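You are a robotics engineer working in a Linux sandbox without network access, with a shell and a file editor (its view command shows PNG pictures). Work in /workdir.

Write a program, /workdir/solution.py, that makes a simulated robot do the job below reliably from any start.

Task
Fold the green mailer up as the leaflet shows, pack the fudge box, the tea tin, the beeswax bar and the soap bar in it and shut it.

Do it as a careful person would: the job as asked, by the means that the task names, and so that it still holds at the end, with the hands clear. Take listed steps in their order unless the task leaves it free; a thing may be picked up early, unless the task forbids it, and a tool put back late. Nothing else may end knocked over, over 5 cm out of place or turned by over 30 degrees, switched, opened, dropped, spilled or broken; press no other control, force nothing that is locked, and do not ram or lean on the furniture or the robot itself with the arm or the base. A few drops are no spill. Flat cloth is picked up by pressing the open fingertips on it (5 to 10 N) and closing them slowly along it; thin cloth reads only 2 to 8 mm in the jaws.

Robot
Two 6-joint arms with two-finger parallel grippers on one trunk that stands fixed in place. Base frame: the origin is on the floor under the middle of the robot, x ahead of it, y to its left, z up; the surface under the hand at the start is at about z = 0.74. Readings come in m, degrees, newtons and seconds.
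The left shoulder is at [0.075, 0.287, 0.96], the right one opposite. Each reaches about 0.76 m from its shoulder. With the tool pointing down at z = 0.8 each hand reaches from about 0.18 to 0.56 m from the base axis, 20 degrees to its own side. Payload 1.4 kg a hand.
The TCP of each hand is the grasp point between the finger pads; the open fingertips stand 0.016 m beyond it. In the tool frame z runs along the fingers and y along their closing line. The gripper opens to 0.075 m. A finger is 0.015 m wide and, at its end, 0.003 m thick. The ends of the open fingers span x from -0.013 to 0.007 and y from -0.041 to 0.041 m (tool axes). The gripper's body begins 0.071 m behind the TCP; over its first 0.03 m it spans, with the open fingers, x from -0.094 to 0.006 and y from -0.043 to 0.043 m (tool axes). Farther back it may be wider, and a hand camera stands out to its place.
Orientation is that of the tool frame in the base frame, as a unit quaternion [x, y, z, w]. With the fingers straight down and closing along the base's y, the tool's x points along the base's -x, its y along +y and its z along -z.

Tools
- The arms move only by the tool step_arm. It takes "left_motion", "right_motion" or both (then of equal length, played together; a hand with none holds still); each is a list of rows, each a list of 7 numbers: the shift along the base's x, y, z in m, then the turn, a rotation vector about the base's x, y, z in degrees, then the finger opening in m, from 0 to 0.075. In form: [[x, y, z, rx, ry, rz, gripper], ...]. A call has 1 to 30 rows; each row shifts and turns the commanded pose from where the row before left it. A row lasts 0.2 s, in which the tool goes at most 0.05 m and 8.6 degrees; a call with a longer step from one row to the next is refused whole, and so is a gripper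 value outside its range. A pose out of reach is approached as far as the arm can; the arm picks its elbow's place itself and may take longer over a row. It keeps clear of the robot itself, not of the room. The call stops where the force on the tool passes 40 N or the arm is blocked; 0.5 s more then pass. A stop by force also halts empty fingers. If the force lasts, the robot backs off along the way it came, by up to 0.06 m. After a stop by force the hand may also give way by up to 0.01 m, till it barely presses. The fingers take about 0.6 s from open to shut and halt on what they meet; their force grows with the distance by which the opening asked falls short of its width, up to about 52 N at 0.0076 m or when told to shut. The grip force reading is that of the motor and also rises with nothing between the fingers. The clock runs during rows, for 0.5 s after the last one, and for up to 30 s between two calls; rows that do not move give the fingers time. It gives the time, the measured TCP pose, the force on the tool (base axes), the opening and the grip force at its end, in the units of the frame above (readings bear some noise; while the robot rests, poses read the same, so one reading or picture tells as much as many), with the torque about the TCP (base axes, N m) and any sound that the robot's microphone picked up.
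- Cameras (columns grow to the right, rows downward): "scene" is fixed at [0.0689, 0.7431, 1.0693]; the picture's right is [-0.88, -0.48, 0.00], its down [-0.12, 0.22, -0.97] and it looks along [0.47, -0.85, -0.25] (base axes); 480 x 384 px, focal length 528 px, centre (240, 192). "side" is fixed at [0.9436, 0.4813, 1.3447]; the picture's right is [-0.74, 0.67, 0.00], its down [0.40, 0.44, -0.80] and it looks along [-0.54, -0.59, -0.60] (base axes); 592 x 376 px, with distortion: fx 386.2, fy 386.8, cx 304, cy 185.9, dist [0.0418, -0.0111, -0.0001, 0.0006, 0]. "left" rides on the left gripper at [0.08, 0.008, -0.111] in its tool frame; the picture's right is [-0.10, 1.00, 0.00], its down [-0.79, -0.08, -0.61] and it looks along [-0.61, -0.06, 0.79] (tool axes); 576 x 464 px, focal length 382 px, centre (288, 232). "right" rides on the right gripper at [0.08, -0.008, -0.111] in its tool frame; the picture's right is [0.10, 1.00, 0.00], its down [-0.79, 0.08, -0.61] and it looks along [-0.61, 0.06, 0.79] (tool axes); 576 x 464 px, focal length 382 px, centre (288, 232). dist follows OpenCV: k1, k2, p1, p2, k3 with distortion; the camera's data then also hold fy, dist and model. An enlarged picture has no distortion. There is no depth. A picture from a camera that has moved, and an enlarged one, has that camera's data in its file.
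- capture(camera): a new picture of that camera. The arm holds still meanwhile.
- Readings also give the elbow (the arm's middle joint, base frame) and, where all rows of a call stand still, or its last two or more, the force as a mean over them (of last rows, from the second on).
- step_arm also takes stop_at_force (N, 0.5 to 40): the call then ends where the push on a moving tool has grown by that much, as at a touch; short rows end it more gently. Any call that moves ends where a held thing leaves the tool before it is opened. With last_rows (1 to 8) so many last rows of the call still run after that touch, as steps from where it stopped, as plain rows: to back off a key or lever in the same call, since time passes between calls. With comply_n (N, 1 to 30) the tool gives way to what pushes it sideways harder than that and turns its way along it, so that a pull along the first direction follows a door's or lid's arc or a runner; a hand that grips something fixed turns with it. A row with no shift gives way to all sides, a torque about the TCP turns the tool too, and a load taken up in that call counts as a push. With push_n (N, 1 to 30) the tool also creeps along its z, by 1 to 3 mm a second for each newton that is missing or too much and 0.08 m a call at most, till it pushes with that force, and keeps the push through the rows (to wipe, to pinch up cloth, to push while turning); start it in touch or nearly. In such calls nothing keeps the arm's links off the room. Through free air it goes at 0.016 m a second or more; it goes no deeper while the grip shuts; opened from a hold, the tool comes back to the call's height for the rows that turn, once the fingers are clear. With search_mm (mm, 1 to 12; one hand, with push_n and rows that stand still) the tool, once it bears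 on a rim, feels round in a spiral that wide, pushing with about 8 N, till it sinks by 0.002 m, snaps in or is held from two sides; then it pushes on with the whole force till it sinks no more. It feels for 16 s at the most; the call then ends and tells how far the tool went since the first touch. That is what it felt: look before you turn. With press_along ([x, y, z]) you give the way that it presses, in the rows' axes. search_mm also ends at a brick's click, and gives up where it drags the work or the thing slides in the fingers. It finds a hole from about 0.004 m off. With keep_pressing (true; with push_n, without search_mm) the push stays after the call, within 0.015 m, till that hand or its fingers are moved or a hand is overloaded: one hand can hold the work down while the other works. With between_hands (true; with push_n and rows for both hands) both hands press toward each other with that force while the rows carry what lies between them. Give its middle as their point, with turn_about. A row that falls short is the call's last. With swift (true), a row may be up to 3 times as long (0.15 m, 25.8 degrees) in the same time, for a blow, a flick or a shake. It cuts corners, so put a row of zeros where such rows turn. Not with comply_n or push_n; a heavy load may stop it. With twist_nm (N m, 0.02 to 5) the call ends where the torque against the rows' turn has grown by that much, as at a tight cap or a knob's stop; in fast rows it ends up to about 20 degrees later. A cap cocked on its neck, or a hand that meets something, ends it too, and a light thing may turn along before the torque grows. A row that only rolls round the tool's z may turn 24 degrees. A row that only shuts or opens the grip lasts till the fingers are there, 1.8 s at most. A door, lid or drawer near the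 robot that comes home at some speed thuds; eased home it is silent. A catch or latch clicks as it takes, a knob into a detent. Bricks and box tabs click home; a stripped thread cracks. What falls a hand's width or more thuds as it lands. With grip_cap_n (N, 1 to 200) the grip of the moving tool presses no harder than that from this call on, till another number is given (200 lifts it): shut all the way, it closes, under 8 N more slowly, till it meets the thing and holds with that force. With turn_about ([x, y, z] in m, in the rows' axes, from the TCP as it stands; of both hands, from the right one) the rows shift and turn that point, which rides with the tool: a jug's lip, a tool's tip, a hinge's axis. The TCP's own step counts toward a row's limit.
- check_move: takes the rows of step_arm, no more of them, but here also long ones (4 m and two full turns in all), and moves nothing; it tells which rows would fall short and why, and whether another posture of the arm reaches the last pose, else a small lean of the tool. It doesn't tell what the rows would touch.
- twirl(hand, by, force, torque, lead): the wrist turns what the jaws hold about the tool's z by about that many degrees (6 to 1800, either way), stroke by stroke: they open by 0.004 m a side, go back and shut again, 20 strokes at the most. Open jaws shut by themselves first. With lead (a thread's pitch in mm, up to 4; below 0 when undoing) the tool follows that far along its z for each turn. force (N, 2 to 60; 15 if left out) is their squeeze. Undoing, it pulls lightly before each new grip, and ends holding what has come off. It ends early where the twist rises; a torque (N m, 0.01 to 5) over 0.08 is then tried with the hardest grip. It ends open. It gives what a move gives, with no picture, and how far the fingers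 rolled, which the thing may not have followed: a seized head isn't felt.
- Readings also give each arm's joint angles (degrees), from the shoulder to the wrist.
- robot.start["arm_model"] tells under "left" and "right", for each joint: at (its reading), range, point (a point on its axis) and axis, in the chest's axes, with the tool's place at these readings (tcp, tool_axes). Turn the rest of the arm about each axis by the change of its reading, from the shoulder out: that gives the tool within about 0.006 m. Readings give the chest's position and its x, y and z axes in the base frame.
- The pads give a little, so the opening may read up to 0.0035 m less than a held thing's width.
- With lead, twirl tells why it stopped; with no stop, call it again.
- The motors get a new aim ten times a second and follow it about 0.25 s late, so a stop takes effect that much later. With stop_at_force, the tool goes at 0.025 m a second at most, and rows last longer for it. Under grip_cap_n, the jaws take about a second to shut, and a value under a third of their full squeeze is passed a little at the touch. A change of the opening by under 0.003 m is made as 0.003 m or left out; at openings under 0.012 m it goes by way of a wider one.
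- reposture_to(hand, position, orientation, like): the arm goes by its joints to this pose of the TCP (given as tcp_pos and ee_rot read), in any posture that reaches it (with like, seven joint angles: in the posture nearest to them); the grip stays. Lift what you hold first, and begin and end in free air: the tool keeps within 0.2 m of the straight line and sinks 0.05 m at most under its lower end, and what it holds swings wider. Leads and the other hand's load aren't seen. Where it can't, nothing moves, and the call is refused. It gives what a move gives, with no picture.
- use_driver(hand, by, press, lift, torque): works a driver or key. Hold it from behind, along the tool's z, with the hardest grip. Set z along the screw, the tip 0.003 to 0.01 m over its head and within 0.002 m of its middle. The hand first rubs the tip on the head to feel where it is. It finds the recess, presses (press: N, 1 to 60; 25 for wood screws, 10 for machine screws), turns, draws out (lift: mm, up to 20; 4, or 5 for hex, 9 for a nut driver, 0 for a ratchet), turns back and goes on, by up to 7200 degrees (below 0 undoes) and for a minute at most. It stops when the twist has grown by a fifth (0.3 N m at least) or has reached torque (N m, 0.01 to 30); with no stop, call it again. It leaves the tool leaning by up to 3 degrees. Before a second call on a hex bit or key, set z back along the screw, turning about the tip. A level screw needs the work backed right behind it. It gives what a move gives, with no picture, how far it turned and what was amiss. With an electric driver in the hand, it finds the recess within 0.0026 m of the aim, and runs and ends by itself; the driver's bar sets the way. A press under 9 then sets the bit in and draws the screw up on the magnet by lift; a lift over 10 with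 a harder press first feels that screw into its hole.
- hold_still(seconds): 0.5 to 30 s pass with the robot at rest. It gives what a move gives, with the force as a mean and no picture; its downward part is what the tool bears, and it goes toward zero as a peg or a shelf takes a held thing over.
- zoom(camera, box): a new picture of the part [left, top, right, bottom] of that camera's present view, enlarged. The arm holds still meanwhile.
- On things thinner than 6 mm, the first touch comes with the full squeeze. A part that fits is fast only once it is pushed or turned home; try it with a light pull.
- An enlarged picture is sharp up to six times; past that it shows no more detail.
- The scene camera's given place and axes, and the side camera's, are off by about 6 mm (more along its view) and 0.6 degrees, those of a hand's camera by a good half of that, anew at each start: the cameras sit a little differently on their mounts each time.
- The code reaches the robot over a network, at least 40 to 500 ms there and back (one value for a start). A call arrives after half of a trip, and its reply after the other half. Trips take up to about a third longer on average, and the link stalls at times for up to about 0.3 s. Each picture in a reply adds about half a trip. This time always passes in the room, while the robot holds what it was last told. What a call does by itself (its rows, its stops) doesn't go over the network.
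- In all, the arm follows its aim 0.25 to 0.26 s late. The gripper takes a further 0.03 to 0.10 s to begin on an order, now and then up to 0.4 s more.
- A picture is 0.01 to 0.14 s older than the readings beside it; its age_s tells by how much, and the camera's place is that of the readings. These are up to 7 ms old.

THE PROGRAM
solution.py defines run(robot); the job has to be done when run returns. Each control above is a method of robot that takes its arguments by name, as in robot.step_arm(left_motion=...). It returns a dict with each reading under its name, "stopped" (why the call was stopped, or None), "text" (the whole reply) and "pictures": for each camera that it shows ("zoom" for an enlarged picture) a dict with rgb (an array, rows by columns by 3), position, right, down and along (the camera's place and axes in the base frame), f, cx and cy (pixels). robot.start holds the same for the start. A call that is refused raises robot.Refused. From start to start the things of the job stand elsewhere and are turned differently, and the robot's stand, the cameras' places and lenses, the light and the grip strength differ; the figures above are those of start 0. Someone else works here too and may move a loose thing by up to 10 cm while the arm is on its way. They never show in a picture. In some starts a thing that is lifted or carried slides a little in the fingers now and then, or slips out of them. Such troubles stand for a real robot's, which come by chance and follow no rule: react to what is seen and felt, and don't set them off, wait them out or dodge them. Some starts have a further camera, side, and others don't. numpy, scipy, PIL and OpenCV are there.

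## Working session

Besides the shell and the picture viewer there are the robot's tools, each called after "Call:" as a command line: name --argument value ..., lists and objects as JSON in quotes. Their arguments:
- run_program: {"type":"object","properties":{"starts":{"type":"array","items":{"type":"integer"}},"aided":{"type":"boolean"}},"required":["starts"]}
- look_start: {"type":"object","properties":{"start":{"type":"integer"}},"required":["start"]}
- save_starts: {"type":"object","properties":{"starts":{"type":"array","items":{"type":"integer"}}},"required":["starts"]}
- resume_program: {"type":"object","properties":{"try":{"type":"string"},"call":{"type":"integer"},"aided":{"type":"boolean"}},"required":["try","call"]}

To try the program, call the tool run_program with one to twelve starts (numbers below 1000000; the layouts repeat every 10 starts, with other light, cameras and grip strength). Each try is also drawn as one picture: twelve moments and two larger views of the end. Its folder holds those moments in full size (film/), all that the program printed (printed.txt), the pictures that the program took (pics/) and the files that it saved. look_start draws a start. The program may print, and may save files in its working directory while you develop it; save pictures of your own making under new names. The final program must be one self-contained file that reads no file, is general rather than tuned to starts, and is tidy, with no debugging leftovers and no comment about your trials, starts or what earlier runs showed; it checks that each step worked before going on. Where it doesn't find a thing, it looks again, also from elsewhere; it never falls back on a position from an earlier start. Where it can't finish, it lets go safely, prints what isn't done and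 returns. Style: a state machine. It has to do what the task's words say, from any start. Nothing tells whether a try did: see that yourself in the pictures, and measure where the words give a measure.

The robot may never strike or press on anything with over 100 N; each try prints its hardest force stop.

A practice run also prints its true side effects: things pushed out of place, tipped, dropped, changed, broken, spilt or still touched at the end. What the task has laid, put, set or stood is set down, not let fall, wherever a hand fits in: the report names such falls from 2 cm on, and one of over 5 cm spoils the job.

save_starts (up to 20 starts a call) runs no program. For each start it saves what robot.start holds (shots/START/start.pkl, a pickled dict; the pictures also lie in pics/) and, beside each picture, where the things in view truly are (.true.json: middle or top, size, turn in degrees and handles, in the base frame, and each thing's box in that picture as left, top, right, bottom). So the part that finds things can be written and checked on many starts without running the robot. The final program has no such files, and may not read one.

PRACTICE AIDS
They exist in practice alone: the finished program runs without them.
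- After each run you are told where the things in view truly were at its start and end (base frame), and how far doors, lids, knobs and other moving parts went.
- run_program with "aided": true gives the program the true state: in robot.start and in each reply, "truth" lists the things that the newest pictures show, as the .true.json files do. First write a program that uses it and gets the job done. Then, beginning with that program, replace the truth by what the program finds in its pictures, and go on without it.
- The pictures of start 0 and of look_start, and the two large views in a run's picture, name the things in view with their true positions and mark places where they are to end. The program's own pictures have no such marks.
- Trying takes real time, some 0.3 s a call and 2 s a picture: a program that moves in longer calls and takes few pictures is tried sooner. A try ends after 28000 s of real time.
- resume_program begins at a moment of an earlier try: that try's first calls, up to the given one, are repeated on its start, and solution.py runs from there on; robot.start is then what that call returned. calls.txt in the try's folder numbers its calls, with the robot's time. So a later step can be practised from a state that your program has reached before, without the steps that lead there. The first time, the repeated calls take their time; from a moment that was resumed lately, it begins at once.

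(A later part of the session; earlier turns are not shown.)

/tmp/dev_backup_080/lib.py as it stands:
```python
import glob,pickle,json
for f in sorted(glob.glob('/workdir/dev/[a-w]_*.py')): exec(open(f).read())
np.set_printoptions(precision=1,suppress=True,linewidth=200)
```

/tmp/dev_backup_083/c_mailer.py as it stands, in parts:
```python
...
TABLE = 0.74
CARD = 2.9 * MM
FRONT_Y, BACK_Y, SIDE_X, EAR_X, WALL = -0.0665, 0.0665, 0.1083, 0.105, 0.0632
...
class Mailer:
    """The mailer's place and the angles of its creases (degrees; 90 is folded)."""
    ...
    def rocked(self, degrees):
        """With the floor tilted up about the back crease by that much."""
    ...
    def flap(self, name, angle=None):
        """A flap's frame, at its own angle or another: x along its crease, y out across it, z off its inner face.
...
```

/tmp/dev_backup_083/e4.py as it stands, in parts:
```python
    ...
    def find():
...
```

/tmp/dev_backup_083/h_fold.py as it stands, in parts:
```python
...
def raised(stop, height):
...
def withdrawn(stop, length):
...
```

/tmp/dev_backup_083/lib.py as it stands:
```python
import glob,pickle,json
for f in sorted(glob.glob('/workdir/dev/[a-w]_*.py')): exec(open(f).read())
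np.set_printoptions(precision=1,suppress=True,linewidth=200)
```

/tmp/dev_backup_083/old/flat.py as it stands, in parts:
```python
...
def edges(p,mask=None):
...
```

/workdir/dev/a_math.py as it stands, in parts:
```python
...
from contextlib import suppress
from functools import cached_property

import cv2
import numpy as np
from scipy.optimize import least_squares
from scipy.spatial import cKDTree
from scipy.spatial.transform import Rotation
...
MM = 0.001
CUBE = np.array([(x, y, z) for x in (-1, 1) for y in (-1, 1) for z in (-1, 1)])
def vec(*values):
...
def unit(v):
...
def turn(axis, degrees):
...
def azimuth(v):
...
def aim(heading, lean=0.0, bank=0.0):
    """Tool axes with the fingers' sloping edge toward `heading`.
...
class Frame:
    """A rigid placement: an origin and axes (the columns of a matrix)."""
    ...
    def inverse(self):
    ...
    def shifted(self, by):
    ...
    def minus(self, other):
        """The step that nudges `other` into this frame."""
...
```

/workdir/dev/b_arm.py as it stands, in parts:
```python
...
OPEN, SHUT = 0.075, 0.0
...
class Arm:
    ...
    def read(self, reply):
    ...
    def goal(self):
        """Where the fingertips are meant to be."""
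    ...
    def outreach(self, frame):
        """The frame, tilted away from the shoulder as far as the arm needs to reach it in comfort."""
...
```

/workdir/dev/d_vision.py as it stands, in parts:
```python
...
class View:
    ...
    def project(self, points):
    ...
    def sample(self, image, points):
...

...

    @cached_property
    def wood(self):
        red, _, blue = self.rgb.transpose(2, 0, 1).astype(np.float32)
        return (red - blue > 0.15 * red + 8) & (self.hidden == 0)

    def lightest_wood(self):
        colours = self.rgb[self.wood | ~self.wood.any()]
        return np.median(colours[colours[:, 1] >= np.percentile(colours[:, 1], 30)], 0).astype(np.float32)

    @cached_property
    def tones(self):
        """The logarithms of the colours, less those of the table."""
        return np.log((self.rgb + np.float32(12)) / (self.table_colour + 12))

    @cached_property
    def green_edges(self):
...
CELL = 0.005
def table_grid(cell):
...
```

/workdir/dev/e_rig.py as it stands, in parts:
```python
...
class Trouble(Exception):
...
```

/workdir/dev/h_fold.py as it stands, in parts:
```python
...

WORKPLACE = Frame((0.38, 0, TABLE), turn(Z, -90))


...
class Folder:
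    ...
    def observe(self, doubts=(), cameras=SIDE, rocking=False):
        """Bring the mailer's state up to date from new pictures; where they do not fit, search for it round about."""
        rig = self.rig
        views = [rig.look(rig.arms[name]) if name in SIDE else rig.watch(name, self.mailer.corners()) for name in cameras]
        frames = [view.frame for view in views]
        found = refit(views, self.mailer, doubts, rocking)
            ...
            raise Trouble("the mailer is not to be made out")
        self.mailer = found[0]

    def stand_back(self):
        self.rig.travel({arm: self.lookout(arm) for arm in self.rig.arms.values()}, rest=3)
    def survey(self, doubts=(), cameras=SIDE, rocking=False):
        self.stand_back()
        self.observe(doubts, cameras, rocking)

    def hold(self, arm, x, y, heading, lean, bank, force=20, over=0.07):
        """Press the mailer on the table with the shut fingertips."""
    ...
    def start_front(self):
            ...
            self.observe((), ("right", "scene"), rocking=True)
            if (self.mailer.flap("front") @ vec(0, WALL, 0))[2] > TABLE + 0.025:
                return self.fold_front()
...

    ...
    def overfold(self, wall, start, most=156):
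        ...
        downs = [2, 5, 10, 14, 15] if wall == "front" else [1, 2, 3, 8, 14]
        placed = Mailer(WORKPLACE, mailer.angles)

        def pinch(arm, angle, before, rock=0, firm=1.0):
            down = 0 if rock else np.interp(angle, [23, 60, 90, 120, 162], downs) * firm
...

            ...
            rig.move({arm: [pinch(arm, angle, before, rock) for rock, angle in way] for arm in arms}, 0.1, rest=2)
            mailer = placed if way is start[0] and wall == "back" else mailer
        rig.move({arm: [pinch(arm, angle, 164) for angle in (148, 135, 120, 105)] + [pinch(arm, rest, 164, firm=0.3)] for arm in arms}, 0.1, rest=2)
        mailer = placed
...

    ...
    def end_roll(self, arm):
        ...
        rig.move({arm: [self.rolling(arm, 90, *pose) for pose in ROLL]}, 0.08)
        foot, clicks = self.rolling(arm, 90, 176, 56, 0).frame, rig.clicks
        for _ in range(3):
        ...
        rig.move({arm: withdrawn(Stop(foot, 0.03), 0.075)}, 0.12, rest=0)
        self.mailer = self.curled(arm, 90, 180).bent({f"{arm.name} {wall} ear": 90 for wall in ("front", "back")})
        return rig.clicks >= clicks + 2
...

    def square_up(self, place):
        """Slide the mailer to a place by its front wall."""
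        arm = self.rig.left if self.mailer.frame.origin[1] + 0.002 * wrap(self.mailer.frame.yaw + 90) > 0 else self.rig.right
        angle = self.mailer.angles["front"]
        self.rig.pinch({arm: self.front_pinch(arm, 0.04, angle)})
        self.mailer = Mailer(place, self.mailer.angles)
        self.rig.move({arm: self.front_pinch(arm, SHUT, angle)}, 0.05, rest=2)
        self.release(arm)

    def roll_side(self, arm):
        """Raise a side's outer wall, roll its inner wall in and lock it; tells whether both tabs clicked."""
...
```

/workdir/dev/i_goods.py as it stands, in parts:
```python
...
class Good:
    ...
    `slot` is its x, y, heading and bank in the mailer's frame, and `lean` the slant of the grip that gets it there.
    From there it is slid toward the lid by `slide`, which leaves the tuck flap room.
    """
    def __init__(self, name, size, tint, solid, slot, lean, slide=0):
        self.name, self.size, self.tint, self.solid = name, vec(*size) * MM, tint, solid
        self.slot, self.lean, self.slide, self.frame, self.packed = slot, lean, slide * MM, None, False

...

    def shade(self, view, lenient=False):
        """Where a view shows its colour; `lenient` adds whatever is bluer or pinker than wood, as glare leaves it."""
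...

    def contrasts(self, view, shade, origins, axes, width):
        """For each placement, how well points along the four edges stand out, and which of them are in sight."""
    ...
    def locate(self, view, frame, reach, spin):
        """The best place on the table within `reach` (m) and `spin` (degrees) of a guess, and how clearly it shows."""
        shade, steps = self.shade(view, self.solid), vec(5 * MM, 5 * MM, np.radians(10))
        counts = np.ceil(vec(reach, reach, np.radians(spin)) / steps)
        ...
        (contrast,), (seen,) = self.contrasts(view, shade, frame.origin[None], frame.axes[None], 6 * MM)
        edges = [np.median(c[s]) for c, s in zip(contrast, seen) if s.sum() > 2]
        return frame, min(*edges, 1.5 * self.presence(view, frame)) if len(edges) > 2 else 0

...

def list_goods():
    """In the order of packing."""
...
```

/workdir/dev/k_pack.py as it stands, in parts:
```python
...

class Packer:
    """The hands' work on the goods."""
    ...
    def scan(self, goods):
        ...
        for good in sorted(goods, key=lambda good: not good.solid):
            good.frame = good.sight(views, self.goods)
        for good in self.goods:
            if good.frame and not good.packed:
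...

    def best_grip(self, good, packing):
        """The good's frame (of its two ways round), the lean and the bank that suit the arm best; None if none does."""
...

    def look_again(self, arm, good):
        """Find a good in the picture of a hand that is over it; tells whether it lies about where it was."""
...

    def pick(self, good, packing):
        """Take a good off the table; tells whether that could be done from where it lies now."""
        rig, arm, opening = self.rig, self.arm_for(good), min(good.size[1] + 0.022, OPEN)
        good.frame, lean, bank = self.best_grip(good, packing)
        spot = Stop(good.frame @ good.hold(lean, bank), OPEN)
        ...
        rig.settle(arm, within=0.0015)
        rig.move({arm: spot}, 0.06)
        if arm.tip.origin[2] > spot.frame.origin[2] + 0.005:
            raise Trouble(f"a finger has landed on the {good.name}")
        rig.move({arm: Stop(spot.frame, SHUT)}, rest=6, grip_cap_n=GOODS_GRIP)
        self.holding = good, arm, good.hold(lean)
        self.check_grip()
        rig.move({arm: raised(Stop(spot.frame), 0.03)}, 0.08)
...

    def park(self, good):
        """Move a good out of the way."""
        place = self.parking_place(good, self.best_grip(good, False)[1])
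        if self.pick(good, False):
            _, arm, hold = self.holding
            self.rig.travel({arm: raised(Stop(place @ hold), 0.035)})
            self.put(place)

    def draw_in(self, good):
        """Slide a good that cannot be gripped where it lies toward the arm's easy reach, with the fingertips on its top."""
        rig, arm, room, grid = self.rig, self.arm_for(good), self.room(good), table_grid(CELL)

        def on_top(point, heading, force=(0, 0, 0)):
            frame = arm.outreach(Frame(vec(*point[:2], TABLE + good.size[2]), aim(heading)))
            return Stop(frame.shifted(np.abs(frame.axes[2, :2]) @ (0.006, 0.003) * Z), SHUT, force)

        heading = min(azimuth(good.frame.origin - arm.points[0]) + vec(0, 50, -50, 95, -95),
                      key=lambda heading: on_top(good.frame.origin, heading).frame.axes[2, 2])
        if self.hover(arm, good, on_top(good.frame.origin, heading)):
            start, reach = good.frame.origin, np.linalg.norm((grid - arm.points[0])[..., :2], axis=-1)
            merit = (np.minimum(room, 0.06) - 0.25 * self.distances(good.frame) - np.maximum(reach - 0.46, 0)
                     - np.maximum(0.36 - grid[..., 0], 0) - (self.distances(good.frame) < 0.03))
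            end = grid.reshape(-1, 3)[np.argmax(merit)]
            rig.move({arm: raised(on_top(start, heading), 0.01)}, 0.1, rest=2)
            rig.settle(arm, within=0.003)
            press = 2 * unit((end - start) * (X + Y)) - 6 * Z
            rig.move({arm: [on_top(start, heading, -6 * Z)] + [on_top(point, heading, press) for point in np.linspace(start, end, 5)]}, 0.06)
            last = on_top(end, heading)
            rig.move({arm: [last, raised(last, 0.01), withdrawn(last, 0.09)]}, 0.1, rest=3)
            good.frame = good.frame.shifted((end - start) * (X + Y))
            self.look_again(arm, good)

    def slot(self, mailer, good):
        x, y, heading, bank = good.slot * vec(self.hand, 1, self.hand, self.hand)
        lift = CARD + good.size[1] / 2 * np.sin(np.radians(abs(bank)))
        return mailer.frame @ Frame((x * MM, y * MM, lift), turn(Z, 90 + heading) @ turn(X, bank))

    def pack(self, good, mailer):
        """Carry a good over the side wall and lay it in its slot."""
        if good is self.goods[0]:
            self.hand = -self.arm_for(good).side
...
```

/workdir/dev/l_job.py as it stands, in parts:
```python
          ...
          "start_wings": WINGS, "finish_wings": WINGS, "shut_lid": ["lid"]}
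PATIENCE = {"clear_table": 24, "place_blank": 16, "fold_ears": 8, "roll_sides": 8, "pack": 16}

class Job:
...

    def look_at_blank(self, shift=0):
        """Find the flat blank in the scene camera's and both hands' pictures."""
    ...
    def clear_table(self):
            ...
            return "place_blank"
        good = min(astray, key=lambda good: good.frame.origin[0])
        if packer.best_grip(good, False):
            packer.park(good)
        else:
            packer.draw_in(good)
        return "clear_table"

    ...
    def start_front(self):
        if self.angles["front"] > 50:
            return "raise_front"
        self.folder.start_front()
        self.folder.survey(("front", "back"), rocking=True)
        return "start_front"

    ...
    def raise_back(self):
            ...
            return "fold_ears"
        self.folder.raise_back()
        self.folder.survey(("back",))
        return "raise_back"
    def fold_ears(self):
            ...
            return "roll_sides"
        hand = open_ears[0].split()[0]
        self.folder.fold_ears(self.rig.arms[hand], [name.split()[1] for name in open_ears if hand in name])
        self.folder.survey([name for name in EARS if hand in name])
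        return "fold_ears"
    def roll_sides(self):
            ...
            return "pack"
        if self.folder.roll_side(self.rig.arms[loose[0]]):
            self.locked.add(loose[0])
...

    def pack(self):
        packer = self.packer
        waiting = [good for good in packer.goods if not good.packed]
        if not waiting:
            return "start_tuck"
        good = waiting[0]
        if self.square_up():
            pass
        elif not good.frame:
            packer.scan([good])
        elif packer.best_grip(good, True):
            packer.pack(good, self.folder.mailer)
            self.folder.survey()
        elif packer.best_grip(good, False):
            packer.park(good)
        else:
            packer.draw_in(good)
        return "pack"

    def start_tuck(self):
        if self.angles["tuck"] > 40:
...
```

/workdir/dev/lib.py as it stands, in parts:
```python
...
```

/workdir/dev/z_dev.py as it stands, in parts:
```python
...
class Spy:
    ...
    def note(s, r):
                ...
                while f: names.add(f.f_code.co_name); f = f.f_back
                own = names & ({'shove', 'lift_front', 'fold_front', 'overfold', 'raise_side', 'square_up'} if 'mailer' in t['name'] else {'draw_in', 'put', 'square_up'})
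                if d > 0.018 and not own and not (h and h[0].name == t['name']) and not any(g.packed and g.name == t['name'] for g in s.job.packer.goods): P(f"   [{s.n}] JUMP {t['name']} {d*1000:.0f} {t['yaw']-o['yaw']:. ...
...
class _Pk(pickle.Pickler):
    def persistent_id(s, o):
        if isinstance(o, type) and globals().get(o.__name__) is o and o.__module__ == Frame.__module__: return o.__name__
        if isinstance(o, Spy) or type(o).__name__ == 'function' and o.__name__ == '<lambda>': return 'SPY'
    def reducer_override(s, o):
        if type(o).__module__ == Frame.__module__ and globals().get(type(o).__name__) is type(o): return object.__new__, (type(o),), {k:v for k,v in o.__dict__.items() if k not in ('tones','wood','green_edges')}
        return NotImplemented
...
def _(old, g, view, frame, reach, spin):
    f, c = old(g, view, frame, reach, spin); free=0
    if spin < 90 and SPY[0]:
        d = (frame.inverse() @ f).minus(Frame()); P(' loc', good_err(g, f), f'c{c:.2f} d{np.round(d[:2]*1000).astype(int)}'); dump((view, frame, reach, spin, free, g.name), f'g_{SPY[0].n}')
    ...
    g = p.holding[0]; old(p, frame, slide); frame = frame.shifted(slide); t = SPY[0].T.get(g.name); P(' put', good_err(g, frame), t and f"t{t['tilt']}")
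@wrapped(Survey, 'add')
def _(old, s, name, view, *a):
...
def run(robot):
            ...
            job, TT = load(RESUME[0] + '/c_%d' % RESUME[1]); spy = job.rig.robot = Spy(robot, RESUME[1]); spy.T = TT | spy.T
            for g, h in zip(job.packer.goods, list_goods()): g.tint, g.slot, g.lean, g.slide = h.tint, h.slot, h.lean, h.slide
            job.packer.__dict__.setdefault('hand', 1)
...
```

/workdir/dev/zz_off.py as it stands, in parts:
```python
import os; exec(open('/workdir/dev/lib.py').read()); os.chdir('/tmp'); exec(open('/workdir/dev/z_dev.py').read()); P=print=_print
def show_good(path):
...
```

View /tmp/m.png

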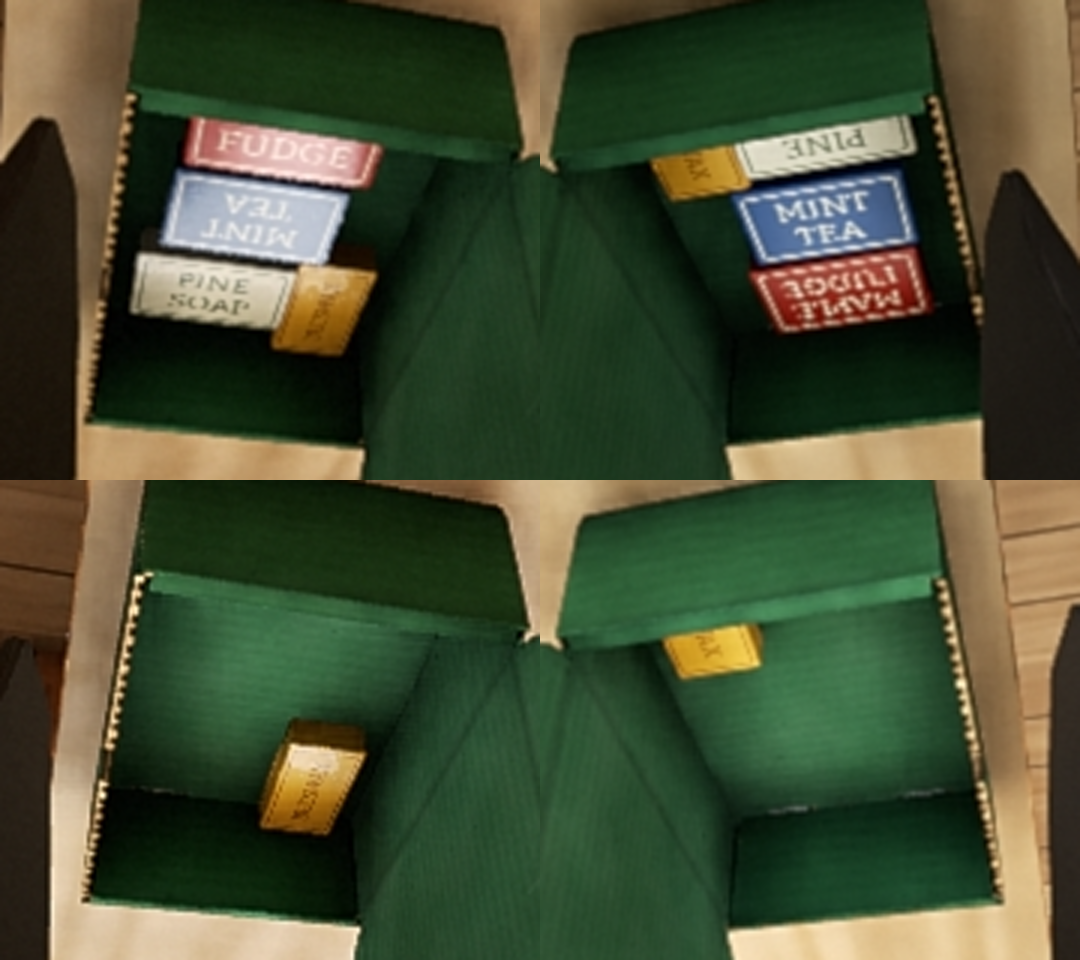

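```bash
cd /workdir; cp -r dev /tmp/dev_093; python3 - <<'E'
from ed import *
# --- views
sub('d_vision.py','''    @cached_property
    def green_edges(self):''','''    @cached_property
    def glare(self):
        """Whatever is bluer or pinker than wood, as a coloured thing is where it shines."""
        red, green, blue = self.tones.transpose(2, 0, 1)
        return np.clip(3 * np.maximum(blue - red - 0.17, red + blue - 2 * green - 0.12), 0, 0.7) * (self.green < 8)

    def peer(self, opening):
        """Keep only what shows through an opening, where the light is dim."""
        window = np.zeros_like(self.hidden)
        cv2.fillConvexPoly(window, cv2.convexHull(np.int32(self.project(opening))), 1)
        self.hidden |= 1 - window
        self.tones, self.glare = self.tones + 0.35, 0

    @cached_property
    def green_edges(self):''')
between('i_goods.py','    def shade(self','    def contrasts','''    def shade(self, view, least=0):
        """Where a view shows its colour."""
        shade = np.float32(np.clip(self.tint(*view.tones.transpose(2, 0, 1)), least, 1))
        return cv2.morphologyEx(cv2.GaussianBlur(shade, (0, 0), 0.7), cv2.MORPH_CLOSE, np.ones((5, 5)))

''')
sub('i_goods.py','self.shade(view, self.solid)','self.shade(view, view.glare * self.solid)')
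sub('i_goods.py','''        edges = [np.median(c[s]) for c, s in zip(contrast, seen) if s.sum() > 2]
        return frame, min(*edges, 1.5 * self.presence(view, frame)) if len(edges) > 2 else 0''','''        edges = sorted(np.median(c[s]) for c, s in zip(contrast, seen) if s.sum() > 2)
        return frame, min(edges[-3 if self.solid else 0], 1.5 * self.presence(view, frame)) if len(edges) > 2 else 0''')
between('i_goods.py','def list_goods',None,'''def yellow(red, green, blue):
    return 2.2 * (np.minimum(red, green) - blue - 0.08)


def azure(red, green, blue):
    return 2.2 * (np.minimum(blue - red, 3 * (blue - green)) - 0.5)


def white(red, green, blue):
    return np.minimum(2.2 * (blue + np.minimum(red + 0.1, 0) - 0.06), 5 * np.minimum(blue - red, 0.85 - blue + red))


def crimson(red, green, blue):
    return 2.5 * (np.minimum(red - green, 0.35 + 2 * (blue - green)) - 0.15)


def list_goods():
    """In the order of packing."""
    return [Good("beeswax bar", (70, 36, 17), yellow, True, (3, 40, 90, -22), 20, shoved=6),
            Good("tea tin", (74, 50, 18), azure, True, (2, -21, 0, 0), 27, shoved=12),
            Good("soap bar", (72, 46, 18), white, False, (61, -6, 0, -8), 23),
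            Good("fudge box", (78, 52, 18), crimson, True, (-60, -7, 0, 10), 27)]
'''.replace('20, shoved=6','20').replace('shoved=12','slide=12'))
sub('i_goods.py','''        self.slot, self.lean, self.slide, self.frame, self.packed = slot, lean, slide * MM, None, False''','''        self.slot, self.lean, self.slide = slot, lean, slide * MM
        self.frame, self.packed, self.nudges = None, False, 0''')
sub('i_goods.py','From there it is slid toward the lid by `slide`, which leaves the tuck flap room.','From there it is slid toward the lid by `slide`, with what lies behind it, which leaves the tuck flap room.')
# --- packer
between('k_pack.py','    def best_grip','    def look_again','''    def grips(self, good, leans, banks=(0,)):
        """The grips that the arm can take, the best first: the good's frame (of its two ways round), lean and bank."""
        arm, options = self.arm_for(good), []
        for frame, lean, bank in product((good.frame, good.frame @ Frame(axes=turn(Z, 180))), leans, banks):
            tip = frame @ good.hold(lean, bank)
            comfort = min(arm.comfort(tip), arm.comfort(tip.shifted(0.05 * Z)), 8)
            if comfort > 3:
                options.append((0.03 * abs(lean - 15) + 0.3 * abs(bank) - comfort, (frame, lean, bank)))
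        return [grip for _, grip in sorted(options, key=lambda option: option[0])]

    def can_pack(self, good):
        return bool(self.grips(good, [good.lean]))

    def is_parked(self, good):
        """Whether it lies clear of the folding, and so that it can be taken for packing."""
        return abs(good.frame.origin[1]) > 0.375 and self.can_pack(good)

    def parking_place(self, good, lean):
        """A free place at the side where a good that is held at `lean` can be put; None if there is none."""
        arm, grid, room = self.arm_for(good), table_grid(CELL)[::3, ::3], self.room(good)[::3, ::3]
        ahead, aside = grid[..., 0], grid[..., 1] * arm.side
        merit = np.minimum(room, 0.075) - 0.15 * np.hypot(ahead - 0.36, 2 * (aside - 0.44))
        usable = (room > 0.045) & (aside > 0.385) & (aside < 0.53) & (ahead > 0.335) & (ahead < 0.6)
        for point, heading in product(grid[usable][np.argsort(-merit[usable])], (0, 20, -20)):
            frame = Frame(vec(*point[:2], TABLE), turn(Z, azimuth(point - arm.points[0]) + arm.side * heading))
            if arm.comfort(frame @ good.hold(lean)) > 5 and arm.comfort(frame @ good.hold(good.lean)) > 8:
                return frame
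        return None

''')
sub('a_math.py','from functools import cached_property\n','from functools import cached_property\nfrom itertools import product\n')
sub('a_math.py','from scipy.optimize import least_squares\n','')
sub('k_pack.py','''    def pick(self, good, packing):''','''    def pick(self, good, grip):''')
sub('k_pack.py','good.frame, lean, bank = self.best_grip(good, packing)','good.frame, lean, bank = grip')
sub('k_pack.py','''        rig.move({arm: spot}, 0.06)
''','''        rig.move({arm: spot}, 0.06, rest=2)
''')
sub('k_pack.py','''self.holding = good, arm, good.hold(lean)
''','''self.holding = good, arm, good.hold(lean).shifted((good.frame.inverse() @ arm.tip.origin) * X)
''')
between('k_pack.py','    def park(self',None,'''    def park(self, good):
        """Move a good out of the way, or first to where that can be done."""
        grips = {grip[1]: grip for grip in self.grips(good, range(-10, 45, 9), (0, -8, 8))[::-1]}
        for lean, grip in sorted(grips.items(), key=lambda item: ORDER):
            pass

''')
E
python3 - <<'E'
from ed import *
between('k_pack.py','    def park(self',None,'''    def park(self, good):
        """Move a good out of the way, or else to where that can be done."""
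        for grip in self.grips(good, range(-10, 45, 9), (0, -8, 8))[:8]:
            place = self.parking_place(good, grip[1])
            if place:
                if self.pick(good, grip):
                    _, arm, hold = self.holding
                    self.rig.travel({arm: raised(Stop(place @ hold), 0.035)})
                    self.put(place)
                return
        self.draw_in(good)

    def drag(self, arm, on_top, start, end, force):
        """From just above a good: press the shut fingertips on it and slide it; `on_top` gives their frame for a point."""
        pull = force * (unit((end - start) * (X + Y)) / 3 - Z)
        way = [Stop(on_top(point), SHUT, pull) for point in np.linspace(start, end, 5)]
        self.rig.move({arm: [Stop(on_top(start), SHUT, -force * Z)] + way}, 0.06)
        last = Stop(on_top(end), SHUT)
        self.rig.move({arm: [last, raised(last, 0.01)]}, 0.1, rest=0)
        return last

    def draw_in(self, good):
        """Slide a good that cannot be gripped where it lies toward the arm's easy reach."""
        rig, arm, room, grid = self.rig, self.arm_for(good), self.room(good), table_grid(CELL)

        def on_top(point, heading):
            return touching(arm.outreach(Frame(vec(*point[:2], TABLE + good.size[2]), aim(heading))))

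        heading = min(azimuth(good.frame.origin - arm.points[0]) + vec(0, 50, -50, 95, -95),
                      key=lambda heading: on_top(good.frame.origin, heading).axes[2, 2])
        if self.hover(arm, good, Stop(on_top(good.frame.origin, heading), SHUT)):
            start, reach = good.frame.origin, np.linalg.norm((grid - arm.points[0])[..., :2], axis=-1)
            merit = (np.minimum(room, 0.06) - 0.25 * self.distances(good.frame) - np.maximum(reach - 0.46, 0)
                     - np.maximum(0.36 - grid[..., 0], 0) - (self.distances(good.frame) < 0.03))
            end = vec(*grid.reshape(-1, 3)[np.argmax(merit), :2], TABLE)
            rig.move({arm: Stop(on_top(start, heading).shifted(0.01 * Z))}, 0.1, rest=2)
            rig.settle(arm, within=0.003)
            last = self.drag(arm, partial(on_top, heading=heading), start, end, 6)
            rig.move({arm: withdrawn(last, 0.09)}, 0.1, rest=3)
            good.frame = good.frame.shifted(end - start)
            self.look_again(arm, good)

    def slot(self, mailer, good, banked=False):
        """Where a good is set down in the mailer; `banked` as it is held for that."""
        x, y, heading, bank = good.slot * vec(self.hand, 1, self.hand, self.hand * banked)
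        lift = CARD + good.size[1] / 2 * np.sin(np.radians(abs(bank)))
        return mailer.rocked(0).frame @ Frame((x * MM, y * MM, lift), turn(Z, 90 + heading) @ turn(X, bank))

    def pack(self, good, mailer):
        """Carry a good over the side wall and lay it in its slot."""
        if not any(other.packed for other in self.goods):
            self.hand = -self.arm_for(good).side
        if self.pick(good, self.grips(good, [good.lean])[0]):
            rig, (_, arm, hold), slot = self.rig, self.holding, self.slot(mailer, good, banked=True)
            beside = Stop(Frame(mailer.frame @ vec(-arm.side * 0.2, -0.02, 0.04), slot.axes) @ hold)
            rig.travel({arm: beside})
            self.check_grip()
            rig.move({arm: [raised(beside, 0.045), raised(Stop(slot @ hold), 0.08)]}, 0.12, rest=0)
            self.put(slot, good.slide * mailer.frame.axes[:, 1])
            good.packed = True

    def inspect(self, views, mailer):
        """Look into the open mailer for the goods that are not known to lie on the table."""
        for view in views:
            view.peer(mailer.frame @ (CUBE * (0.099, 0.063, 0) + WALL * Z))
        for good in self.goods:
            if good.packed or not good.frame:
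                searches = [(self.slot(mailer, good), 0.025, 30), (mailer.frame.shifted(CARD * Z), 0.075, 90)]
                finds = (max((good.locate(view, *search) for view in views), key=lambda find: find[1]) for search in searches)
                good.frame = next((frame for frame, clarity in finds if clarity > CLEARLY), None)
                good.packed |= good.frame is not None

    def berth(self, mailer, good):
        return self.slot(mailer, good).origin + good.slide * mailer.frame.axes[:, 1]

    def is_askew(self, good, mailer):
        """Whether a packed good lies where the lid's flaps or the next goods have to go."""
        x, y, _ = (mailer.frame.inverse() @ good.corners(good.frame)).T
        crowding = np.linalg.norm(good.frame.origin - self.berth(mailer, good)) > 0.013 and not all(other.packed for other in self.goods)
        return np.abs(x).max() > 0.093 or y.min() < -0.053 or crowding

    def nudge(self, good, mailer):
        """Slide a packed good to where it belongs; the fingertips feel for its top."""
        rig, start = self.rig, good.frame.origin + good.size[2] * Z
        arm = rig.left if (mailer.frame.inverse() @ start)[0] < 0 else rig.right
        way, good.nudges = (self.berth(mailer, good) - good.frame.origin) * (X + Y), good.nudges + 1

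        def on_top(point):
            return touching(Frame(point, turn(Z, mailer.frame.yaw) @ aim(90, 27)))

        over = Stop(on_top(mailer.frame @ vec(-arm.side * 0.06, -0.01, 0.1)), SHUT)
        rig.travel({arm: over})
        rig.move({arm: [Stop(on_top(start + height * Z)) for height in (0.06, 0.03)]}, 0.12, rest=2)
        rig.settle(arm, within=0.002)
        for height in np.arange(0.018, -0.007, -0.006):
            rig.move({arm: Stop(on_top(start + height * Z))}, 0.04, rest=2)
            short = (arm.tip.origin - arm.goal.origin)[2]
            if short > 0.004:
                break
        start = start + (height + short) * Z
        last = self.drag(arm, on_top, start, start + way + 0.003 * unit(way), 4)
        rig.move({arm: [raised(last, 0.06), over]}, 0.15, rest=0)
''')
sub('a_math.py','import cached_property','import cached_property, partial')
sub('k_pack.py','''class Packer:''','''def touching(frame):
    """The frame of slanted shut fingertips whose lowest corner is level with `frame`."""
    return frame.shifted(np.abs(frame.axes[2, :2]) @ (0.006, 0.003) * Z)


class Packer:''')
sub('k_pack.py','''            good.frame = good.sight(views, self.goods)
''','''            good.frame = good.sight(views, self.goods)
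''')
# --- folding places
sub('h_fold.py','''WORKPLACE = Frame((0.38, 0, TABLE), turn(Z, -90))
''','''WORKPLACE = Frame((0.379, 0, TABLE), turn(Z, -90))
NEAR_PLACE = WORKPLACE.shifted(-0.019 * X)    # for the back ears, which are the hardest to reach
LID_PLACE = WORKPLACE.shifted(-0.007 * X)
''')
sub('h_fold.py','''        placed = Mailer(WORKPLACE, mailer.angles)

''','''
''')
sub('h_fold.py','''            mailer = placed if way is start[0] and wall == "back" else mailer
''','''            mailer = Mailer(NEAR_PLACE, mailer.angles) if wall == "back" else mailer
''')
sub('h_fold.py','''        mailer = placed
''','''        mailer = Mailer(WORKPLACE if wall == "back" else NEAR_PLACE, mailer.angles)
''')
between('h_fold.py','''        foot, clicks = self.rolling''','''        self.mailer = self.curled(arm, 90, 180)''','''        clicks = rig.clicks
        for reach, grip, push in ((53, 10, 18), (46, 14, 26), (46, 18, 30)):
            foot = self.rolling(arm, 90, 176, reach, 0).frame
            rig.move({arm: Stop(foot, SHUT)}, rest=4, grip_cap_n=200)
            rig.move({arm: Stop(foot, SHUT)}, rest=2, grip_cap_n=grip)
            rig.move({arm: [Stop(foot.shifted(-0.002 * Z), SHUT, -push * Z)] * 3 + [Stop(foot, SHUT)]})
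            if rig.clicks < clicks + 2:
                rig.move({arm: Stop(foot, SHUT)}, rest=3, grip_cap_n=200)
            rig.move({arm: Stop(foot, 0.03)}, rest=2, grip_cap_n=200)
            if rig.clicks >= clicks + 2:
                break
            rig.move({arm: Stop(self.rolling(arm, 90, 176, 46, 0).frame, 0.03)}, rest=2)
        rig.move({arm: withdrawn(Stop(foot, 0.03), 0.075)}, 0.12, rest=0)
''')
sub('h_fold.py','''        self.mailer = found[0]
''','''        self.mailer = found[0]
        return views
''')
sub('h_fold.py','''        self.observe(doubts, cameras, rocking)

''','''        return self.observe(doubts, cameras, rocking)

''')
sub('h_fold.py','''        rig = self.rig
        self.hold(rig.left, 50, 109, 90, 35, 0)
''','''        rig, place = self.rig, self.mailer.rocked(0).frame
        self.hold(rig.left, 50, 109, 90, 35, 0)
''')
sub('h_fold.py','''            if (self.mailer.flap("front") @''','''            if np.linalg.norm(self.mailer.rocked(0).frame.origin - place.origin) > 0.03:
                raise Trouble("the blank has moved")
            if (self.mailer.flap("front") @''')
# --- job
between('l_job.py','    def square_up','    def look_at_blank','''    def square_up(self, place):
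        """Bring the mailer back before the robot if it has strayed; tells whether it had."""
        miss = self.folder.mailer.frame.minus(place)
        if abs(miss[0]) < 0.011 and abs(miss[1]) < 0.02 and abs(miss[5]) < 0.08:
            return False
        self.folder.square_up(place)
        self.folder.survey()
        return True

''')
sub('l_job.py','''        good = min(astray, key=lambda good: good.frame.origin[0])
        if packer.best_grip(good, False):
            packer.park(good)
        else:
            packer.draw_in(good)
''','''        packer.park(min(astray, key=lambda good: good.frame.origin[0]))
''')
sub('l_job.py','''            return "raise_front"
        self.folder.start_front()''','''            return "raise_front"
        if np.linalg.norm(self.folder.mailer.rocked(0).frame.minus(WORKPLACE) * [1, 1, 0, 0, 0, 0.2]) > 0.045:
            return "place_blank"
        self.folder.start_front()''')
sub('l_job.py','''        self.folder.raise_back()
''','''        self.square_up(NEAR_PLACE)
        self.folder.raise_back()
''')
sub('l_job.py','''        hand = open_ears[0].split()[0]
''','''        hand = open_ears[0].split()[0]
        self.square_up(WORKPLACE)
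''')
sub('l_job.py','''        if self.folder.roll_side(''','''        self.square_up(WORKPLACE.shifted(0.006 * X))
        if self.folder.roll_side(''')
between('l_job.py','    def pack(self)','    def start_tuck','''    def pack(self):
        packer = self.packer
        self.square_up(LID_PLACE)
        packer.inspect(self.folder.survey(), self.folder.mailer)
        mailer = self.folder.mailer
        askew = [good for good in packer.goods if good.packed and good.frame and good.nudges < 2 and packer.is_askew(good, mailer)]
        waiting = [good for good in packer.goods if not good.packed]
        if askew:
            packer.nudge(askew[0], mailer)
        elif not waiting:
            return "start_tuck"
        elif not waiting[0].frame:
            packer.scan(waiting[:1])
        elif packer.can_pack(waiting[0]):
            packer.pack(waiting[0], mailer)
        else:
            packer.park(waiting[0])
        return "pack"

''')
sub('l_job.py','self.square_up()','self.square_up(LID_PLACE)',0)
sub('l_job.py','"pack": 16','"pack": 20')
sub('z_dev.py',"if spin < 90 and SPY[0]:","if spin < 90 and SPY[0] and reach < .021:")
sub('z_dev.py',"@wrapped(Survey, 'add')","""@wrapped(Packer, 'inspect')
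def _(old, p, views, m):
    old(p, views, m); T = SPY[0].T; tm = T.get('green mailer'); out = []
    for g in p.goods:
        if g.packed:
            t = T.get(g.name); tr = np.round(Frame(tm['centre'], turn(Z, tm['yaw'])).inverse() @ t['centre'] * 1000).astype(int) if t and tm else ''
            out.append(f"{g.name[:4]} " + (f"{np.round((m.frame.inverse() @ g.frame.origin)[:2] * 1000).astype(int)} {(g.frame.yaw - m.frame.yaw) % 180:.0f}" if g.frame else 'none') + f" ({tr});")
    if out: P(' put inside', *out)
@wrapped(Survey, 'add')""")
sub('z_dev.py',"g.tint, g.slot, g.lean, g.slide = h.tint, h.slot, h.lean, h.slide","g.tint, g.slot, g.lean, g.slide = h.tint, h.slot, h.lean, h.slide; g.__dict__.setdefault('nudges', 0)")
sub('z_dev.py',"type(o).__name__ == 'function' and o.__name__ == '<lambda>'","type(o).__name__ == 'function' and o.__name__ in ('<lambda>', 'yellow', 'azure', 'white', 'crimson')")
sub('z_dev.py',"('tones','wood','green_edges')","('tones','wood','green_edges','glare')")
sub('z_dev.py',"{'draw_in', 'put', 'square_up'}","{'draw_in', 'put', 'square_up', 'nudge'}")
E
cat > /tmp/a.py <<'E'
exec(open('/workdir/dev/zz_off.py').read())
for p,n in (('093_start31/v_540',4),('093_start31/v_519',3),('093_start31/v_498',2),('091_start4/v_483',1),('091_start4/v_505',2),('091_start4/v_526',3),('091_start4/v_542',4),('090_start4/v_526',4)):
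    vs,m,a,k,A=load(p); vs=vs[:2]; m=_refit(vs,m)[0]; pk=Packer(None); t0=time.time(); pk.inspect(vs,m)
    print(p,f'{time.time()-t0:.1f}s',[ (g.name[:4],*np.round((m.frame.inverse()@g.frame.origin)[:2]*1000).astype(int).tolist(),round((g.frame.yaw-m.frame.yaw)%180),round(float(max(g.locate(v,g.frame,.002,2)[1] for v in vs)),2)) for g in pk.goods if g.frame])
job,TT=load('093_start30/c_53'); p=job.packer; g=p.goods[2]; t0=time.time()
for grip in p.grips(g,range(-10,45,9),(0,-8,8)):
    f=p.parking_place(g,grip[1]); print(grip[1:],f and f.origin*1000,time.time()-t0)
E
python3 /tmp/a.py; python3 /tmp/t1.py '09[03]*' 12 | uniq | awk '/\/g_/{printf "%s %s %s; ",$2,$3,$4; next}{print}'
```

```text
bees c0.92 p0.96; tea c0.55 p0.37; tea c0.53 p0.35; tea c0.51 p0.34; bees c0.89 p0.97; tea c0.97 p0.90; soap c0.95 p0.99; soap c1.00 p0.99; soap c0.78 p0.89; bees c0.99 p0.94; tea c0.98 p0.90; soap c0.56 p0.69; fudg c0.81 p0.70; fudg c0.88 p0.78; bees c0.78 p0.85; bees c0.33 p0.32; bees c0.56 p0.39; bees c0.36 p0.34; bees c0.36 p0.31; bees c0.30 p0.32; bees c0.34 p0.32; bees c0.16 p0.29; bees c0.13 p0.28; bees c0.24 p0.31; bees c0.17 p0.27; bees c0.50 p0.38; bees c0.35 p0.33; bees c0.00 p0.00; bees c0.65 p0.66; soap c0.69 p0.80; 090_start4/scan_475 bees [ 2 14] 31 tea  [-3  9] -0 fudg [-6 10] -1 soap [-6  6] 0 2s
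090_start4/scan_509 bees [-3 34] -1 tea  [-4  9] -1 fudg [-5 10] -1 soap [-7  8] 0 1s
090_start4/scan_543 bees [ 2 11] 11 tea  [-4  8] -0 fudg [-6 10] -1 soap [-6  7] 0 1s
093_start30/scan_53 bees [-8  8] 0 tea  [-4 10] -0 fudg [-5 10] -1 soap [-8  9] 0 1s
093_start31/scan_113 bees [4 0] 2 tea  [2 5] 1 fudg [2 3] 0 soap [-5  0] 1 2s
093_start31/scan_63 bees [5 0] 0 tea  [2 4] 1 fudg [2 3] 1 soap [2 1] 1 1s
093_start32/scan_112 bees [ 3 12] 0 tea  [ 3 16] 1 fudg [ 0 19] 0 soap [ 2 11] -0 1s
093_start32/scan_142 bees [ 2 11] -0 tea  [ 3 15] 1 fudg [-1 19] 0 soap [ 3 10] -0 1s
093_start32/scan_170 bees [ 1 10] 0 tea  none fudg [ 0 18] 0 soap [2 9] -0 1s
093_start32/scan_201 bees [ 2 12] -0 tea  [ 2 14] 0 fudg [ 0 19] 0 soap [ 0 16] 0 1s
093_start32/scan_234 bees [ 2 11] 0 tea  [ 4 15] 1 fudg [ 0 19] -0 soap [ 3 10] -0 1s
093_start32/scan_261 bees [ 1 11] 0 tea  none fudg [-1 19] 0 soap [1 9] -0 1sTraceback (most recent call last):
  File "/tmp/a.py", line 3, in <module>
    vs,m,a,k,A=load(p); vs=vs[:2]; m=_refit(vs,m)[0]; pk=Packer(None); t0=time.time(); pk.inspect(vs,m)
                                                                                       ~~~~~~~~~~^^^^^^
  File "<string>", line 60, in <lambda>
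  File "<string>", line 99, in _
AttributeError: 'NoneType' object has no attribute 'T'
```

```bash
cd /workdir; sed -i 's/    old(p, views, m); T = SPY\[0\].T;/    old(p, views, m)\n    if not SPY[0]: return\n    T = SPY[0].T;/' dev/z_dev.py; python3 /tmp/a.py; python3 /tmp/t1.py '093*' 0 | grep 'c0.[01]'; cat > /tmp/b.py <<'E'
exec(open('/workdir/dev/zz_off.py').read())
ims=[]
for f in sorted(glob.glob('/workdir/runs/093*/g_*.pkl')):
    v,fr,reach,spin,free,name=load(f[14:-4]); g=[g for g in list_goods() if g.name==name][0]; fr2,c=g.locate(v,fr,reach,spin)
    if c<.2 and len(ims)<3 and (c<.01 or len(ims)<1): ims.append(np.vstack([show_good(f[14:-4])[20:260,130:450],np.repeat(np.uint8(255*g.shade(v,v.glare))[20:260,130:450,None],3,2)]))
vs,TT=load('093_start32/scan_170'); g=list_goods()[1]
for v in vs:
    for s in g.spots(v):
        f,c=g.locate(v,Frame(s),.015,90)
        if np.linalg.norm(f.origin[:2]-(.618,.359))<.04: print('tea',c,g.presence(v,f)); 
c=np.int32(vs[2].project(vec(.618,.359,.75))); v=vs[2]; y=max(c[1]-120,0); x=max(c[0]-160,0)
ims.append(np.vstack([v.rgb[y:y+240,x:x+320,::-1],np.repeat(np.uint8(255*g.shade(v,v.glare))[y:y+240,x:x+320,None],3,2)]))
cv2.imwrite('/tmp/m.png',np.hstack(ims))
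E
python3 /tmp/b.py
```

```text
093_start31/v_540 1.1s [('tea ', 5, -7, 89, 0.72), ('fudg', -72, -2, 90, 0.3)]
093_start31/v_519 0.9s [('bees', 62, 35, 179, 0.22), ('tea ', -3, -8, 88, 0.51), ('soap', 56, -17, 91, 0.76)]
093_start31/v_498 1.3s [('bees', 62, 35, 179, 0.43), ('tea ', -1, -9, 90, 0.9), ('soap', -4, -10, 89, 0.77)]
091_start4/v_483 1.3s [('bees', 64, 34, 0, 0.85), ('soap', 58, -26, 91, 0.55)]
091_start4/v_505 1.7s [('bees', 65, 35, 180, 0.82), ('soap', 1, -18, 90, 0.48)]
091_start4/v_526 1.6s [('bees', 65, 34, 180, 0.81), ('soap', 2, -19, 91, 0.46)]
091_start4/v_542 0.5s [('bees', 63, 35, 0, 0.7), ('tea ', 12, -20, 88, 0.6), ('soap', 59, -26, 91, 0.2), ('fudg', -67, -18, 93, 0.36)]
090_start4/v_526 1.6s [('bees', 63, 33, 178, 0.88)]
(-10, 0) [ 455. -390.  740.] 2.167062282562256
(-10, -8) [ 455. -390.  740.] 4.121129989624023
(-10, 8) [ 455. -390.  740.] 6.097086429595947
(-1, 0) [ 485. -390.  740.] 6.161922216415405
(-1, -8) [ 485. -390.  740.] 6.226642370223999
(-1, 8) [ 485. -390.  740.] 6.292049884796143
093_start32/g_293 bees c0.16 p0.29 [ 422. -220.] -58
093_start32/g_323 bees c0.13 p0.28 [ 422. -220.] -58
093_start32/g_381 bees c0.17 p0.27 [ 422. -220.] -58
093_start33/g_49 bees c0.00 p0.00 [ 494. -288.] 0
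tea 0 0
tea 0 0
tea 0 0.89782375
```

View /tmp/m.png

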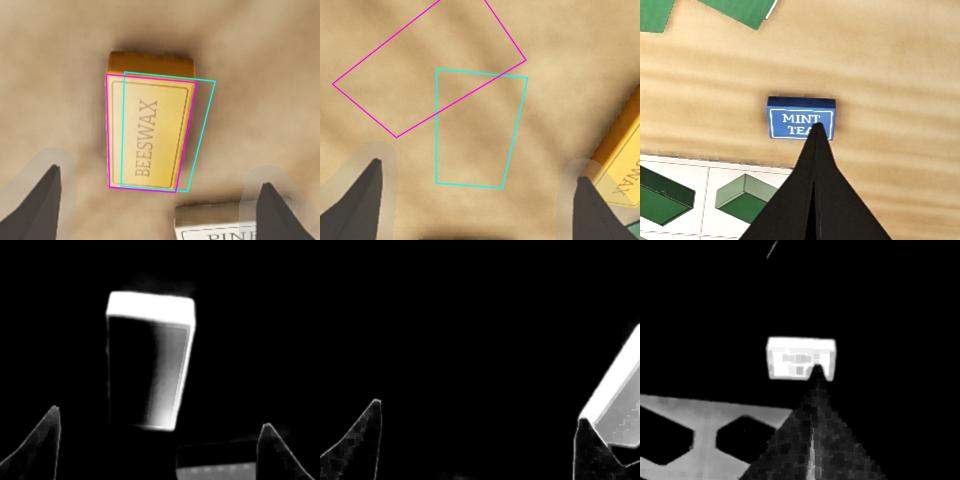

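```bash
cd /workdir; cat > /tmp/a.py <<'E'
exec(open('/workdir/dev/zz_off.py').read())
rows=[]
for p in ('093_start31/v_540','093_start31/v_498','091_start4/v_505','091_start4/v_542'):
    vs,m,a,k,A=load(p); vs=vs[:2]; m=_refit(vs,m)[0]
    u,v=np.meshgrid(np.arange(-100,101),np.arange(65,-66,-1)); grid=m.frame@(np.stack([u,v,0*u+21],-1)*MM)
    row=[]
    for view in vs:
        view.peer(m.frame @ (CUBE * (0.099, 0.063, 0) + WALL * Z)); c,seen=view.sample(view.rgb,grid); row.append(c*seen[...,None])
        t,_=view.sample(view.tones-.35,grid)
        if p.endswith('540') or p.endswith('542'): print(p,[np.round(np.median(t[65-b-8:65-b+8,100+a-8:100+a+8].reshape(-1,3),0)*100).astype(int) for a,b in ((-55,-10),(0,-12),(56,-20),(66,38),(-50,52))])
        row.append(np.uint8(255*np.stack([view.sample(g.shade(view),grid)[0]*seen for g in np.array(list_goods())[[3,2,1]]],-1)))
    rows.append(np.hstack(row))
cv2.imwrite('/tmp/m.png',cv2.resize(np.vstack(rows)[...,::-1],None,fx=1.5,fy=1.5))
for f in sorted(glob.glob('/workdir/runs/09[03]*/scan_*.pkl'))[:6]:
    vs,TT=load(f[14:-4]); out=[]
    t=np.concatenate([cv2.GaussianBlur(v.tones,(0,0),1.5)[v.wood&(v.hidden==0)][::7] for v in vs]); t=t[t[:,1]>0]
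    print(f[14:],[np.round(np.percentile(np.minimum(t[:,0],t[:,1])-t[:,2]+k*t[:,1],[50,90,99])*100) for k in (0,.5,1)])
E
python3 /tmp/a.py
```

```text
093_start31/v_540 [array([22, 25, 56]), array([14, 37, 75]), array([15, 31, 51]), array([ -17,  -38, -157]), array([-182, -107, -116])]
093_start31/v_540 [array([-11, -42, -30]), array([-36,  -6,  43]), array([-12,   5,  24]), array([-133,  -58,  -76]), array([-240, -174, -178])]
091_start4/v_542 [array([-15, -28,  -1]), array([-19,   1,  36]), array([-13,  -2,  12]), array([ -53,  -81, -194]), array([-212, -139, -155])]
091_start4/v_542 [array([-10, -55, -47]), array([-32,  -7,  35]), array([-17,  -2,  11]), array([-121,  -54,  -69]), array([-216, -146, -155])]
090_start4/scan_475.pkl [array([-8., -2.,  1.]), array([-4.,  1.,  4.]), array([ 0.,  7., 10.])]
090_start4/scan_509.pkl [array([-7., -0.,  5.]), array([-2.,  5.,  9.]), array([ 6., 13., 19.])]
090_start4/scan_543.pkl [array([-7., -1.,  3.]), array([-2.,  3.,  5.]), array([ 3., 10., 13.])]
093_start30/scan_53.pkl [array([-4.,  1.,  6.]), array([-1.,  3.,  8.]), array([ 2.,  6., 20.])]
093_start31/scan_113.pkl [array([-9., -1., 35.]), array([ 1.,  6., 42.]), array([14., 19., 48.])]
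093_start31/scan_63.pkl [array([-7.,  0., 34.]), array([ 0.,  6., 44.]), array([11., 18., 52.])]
```

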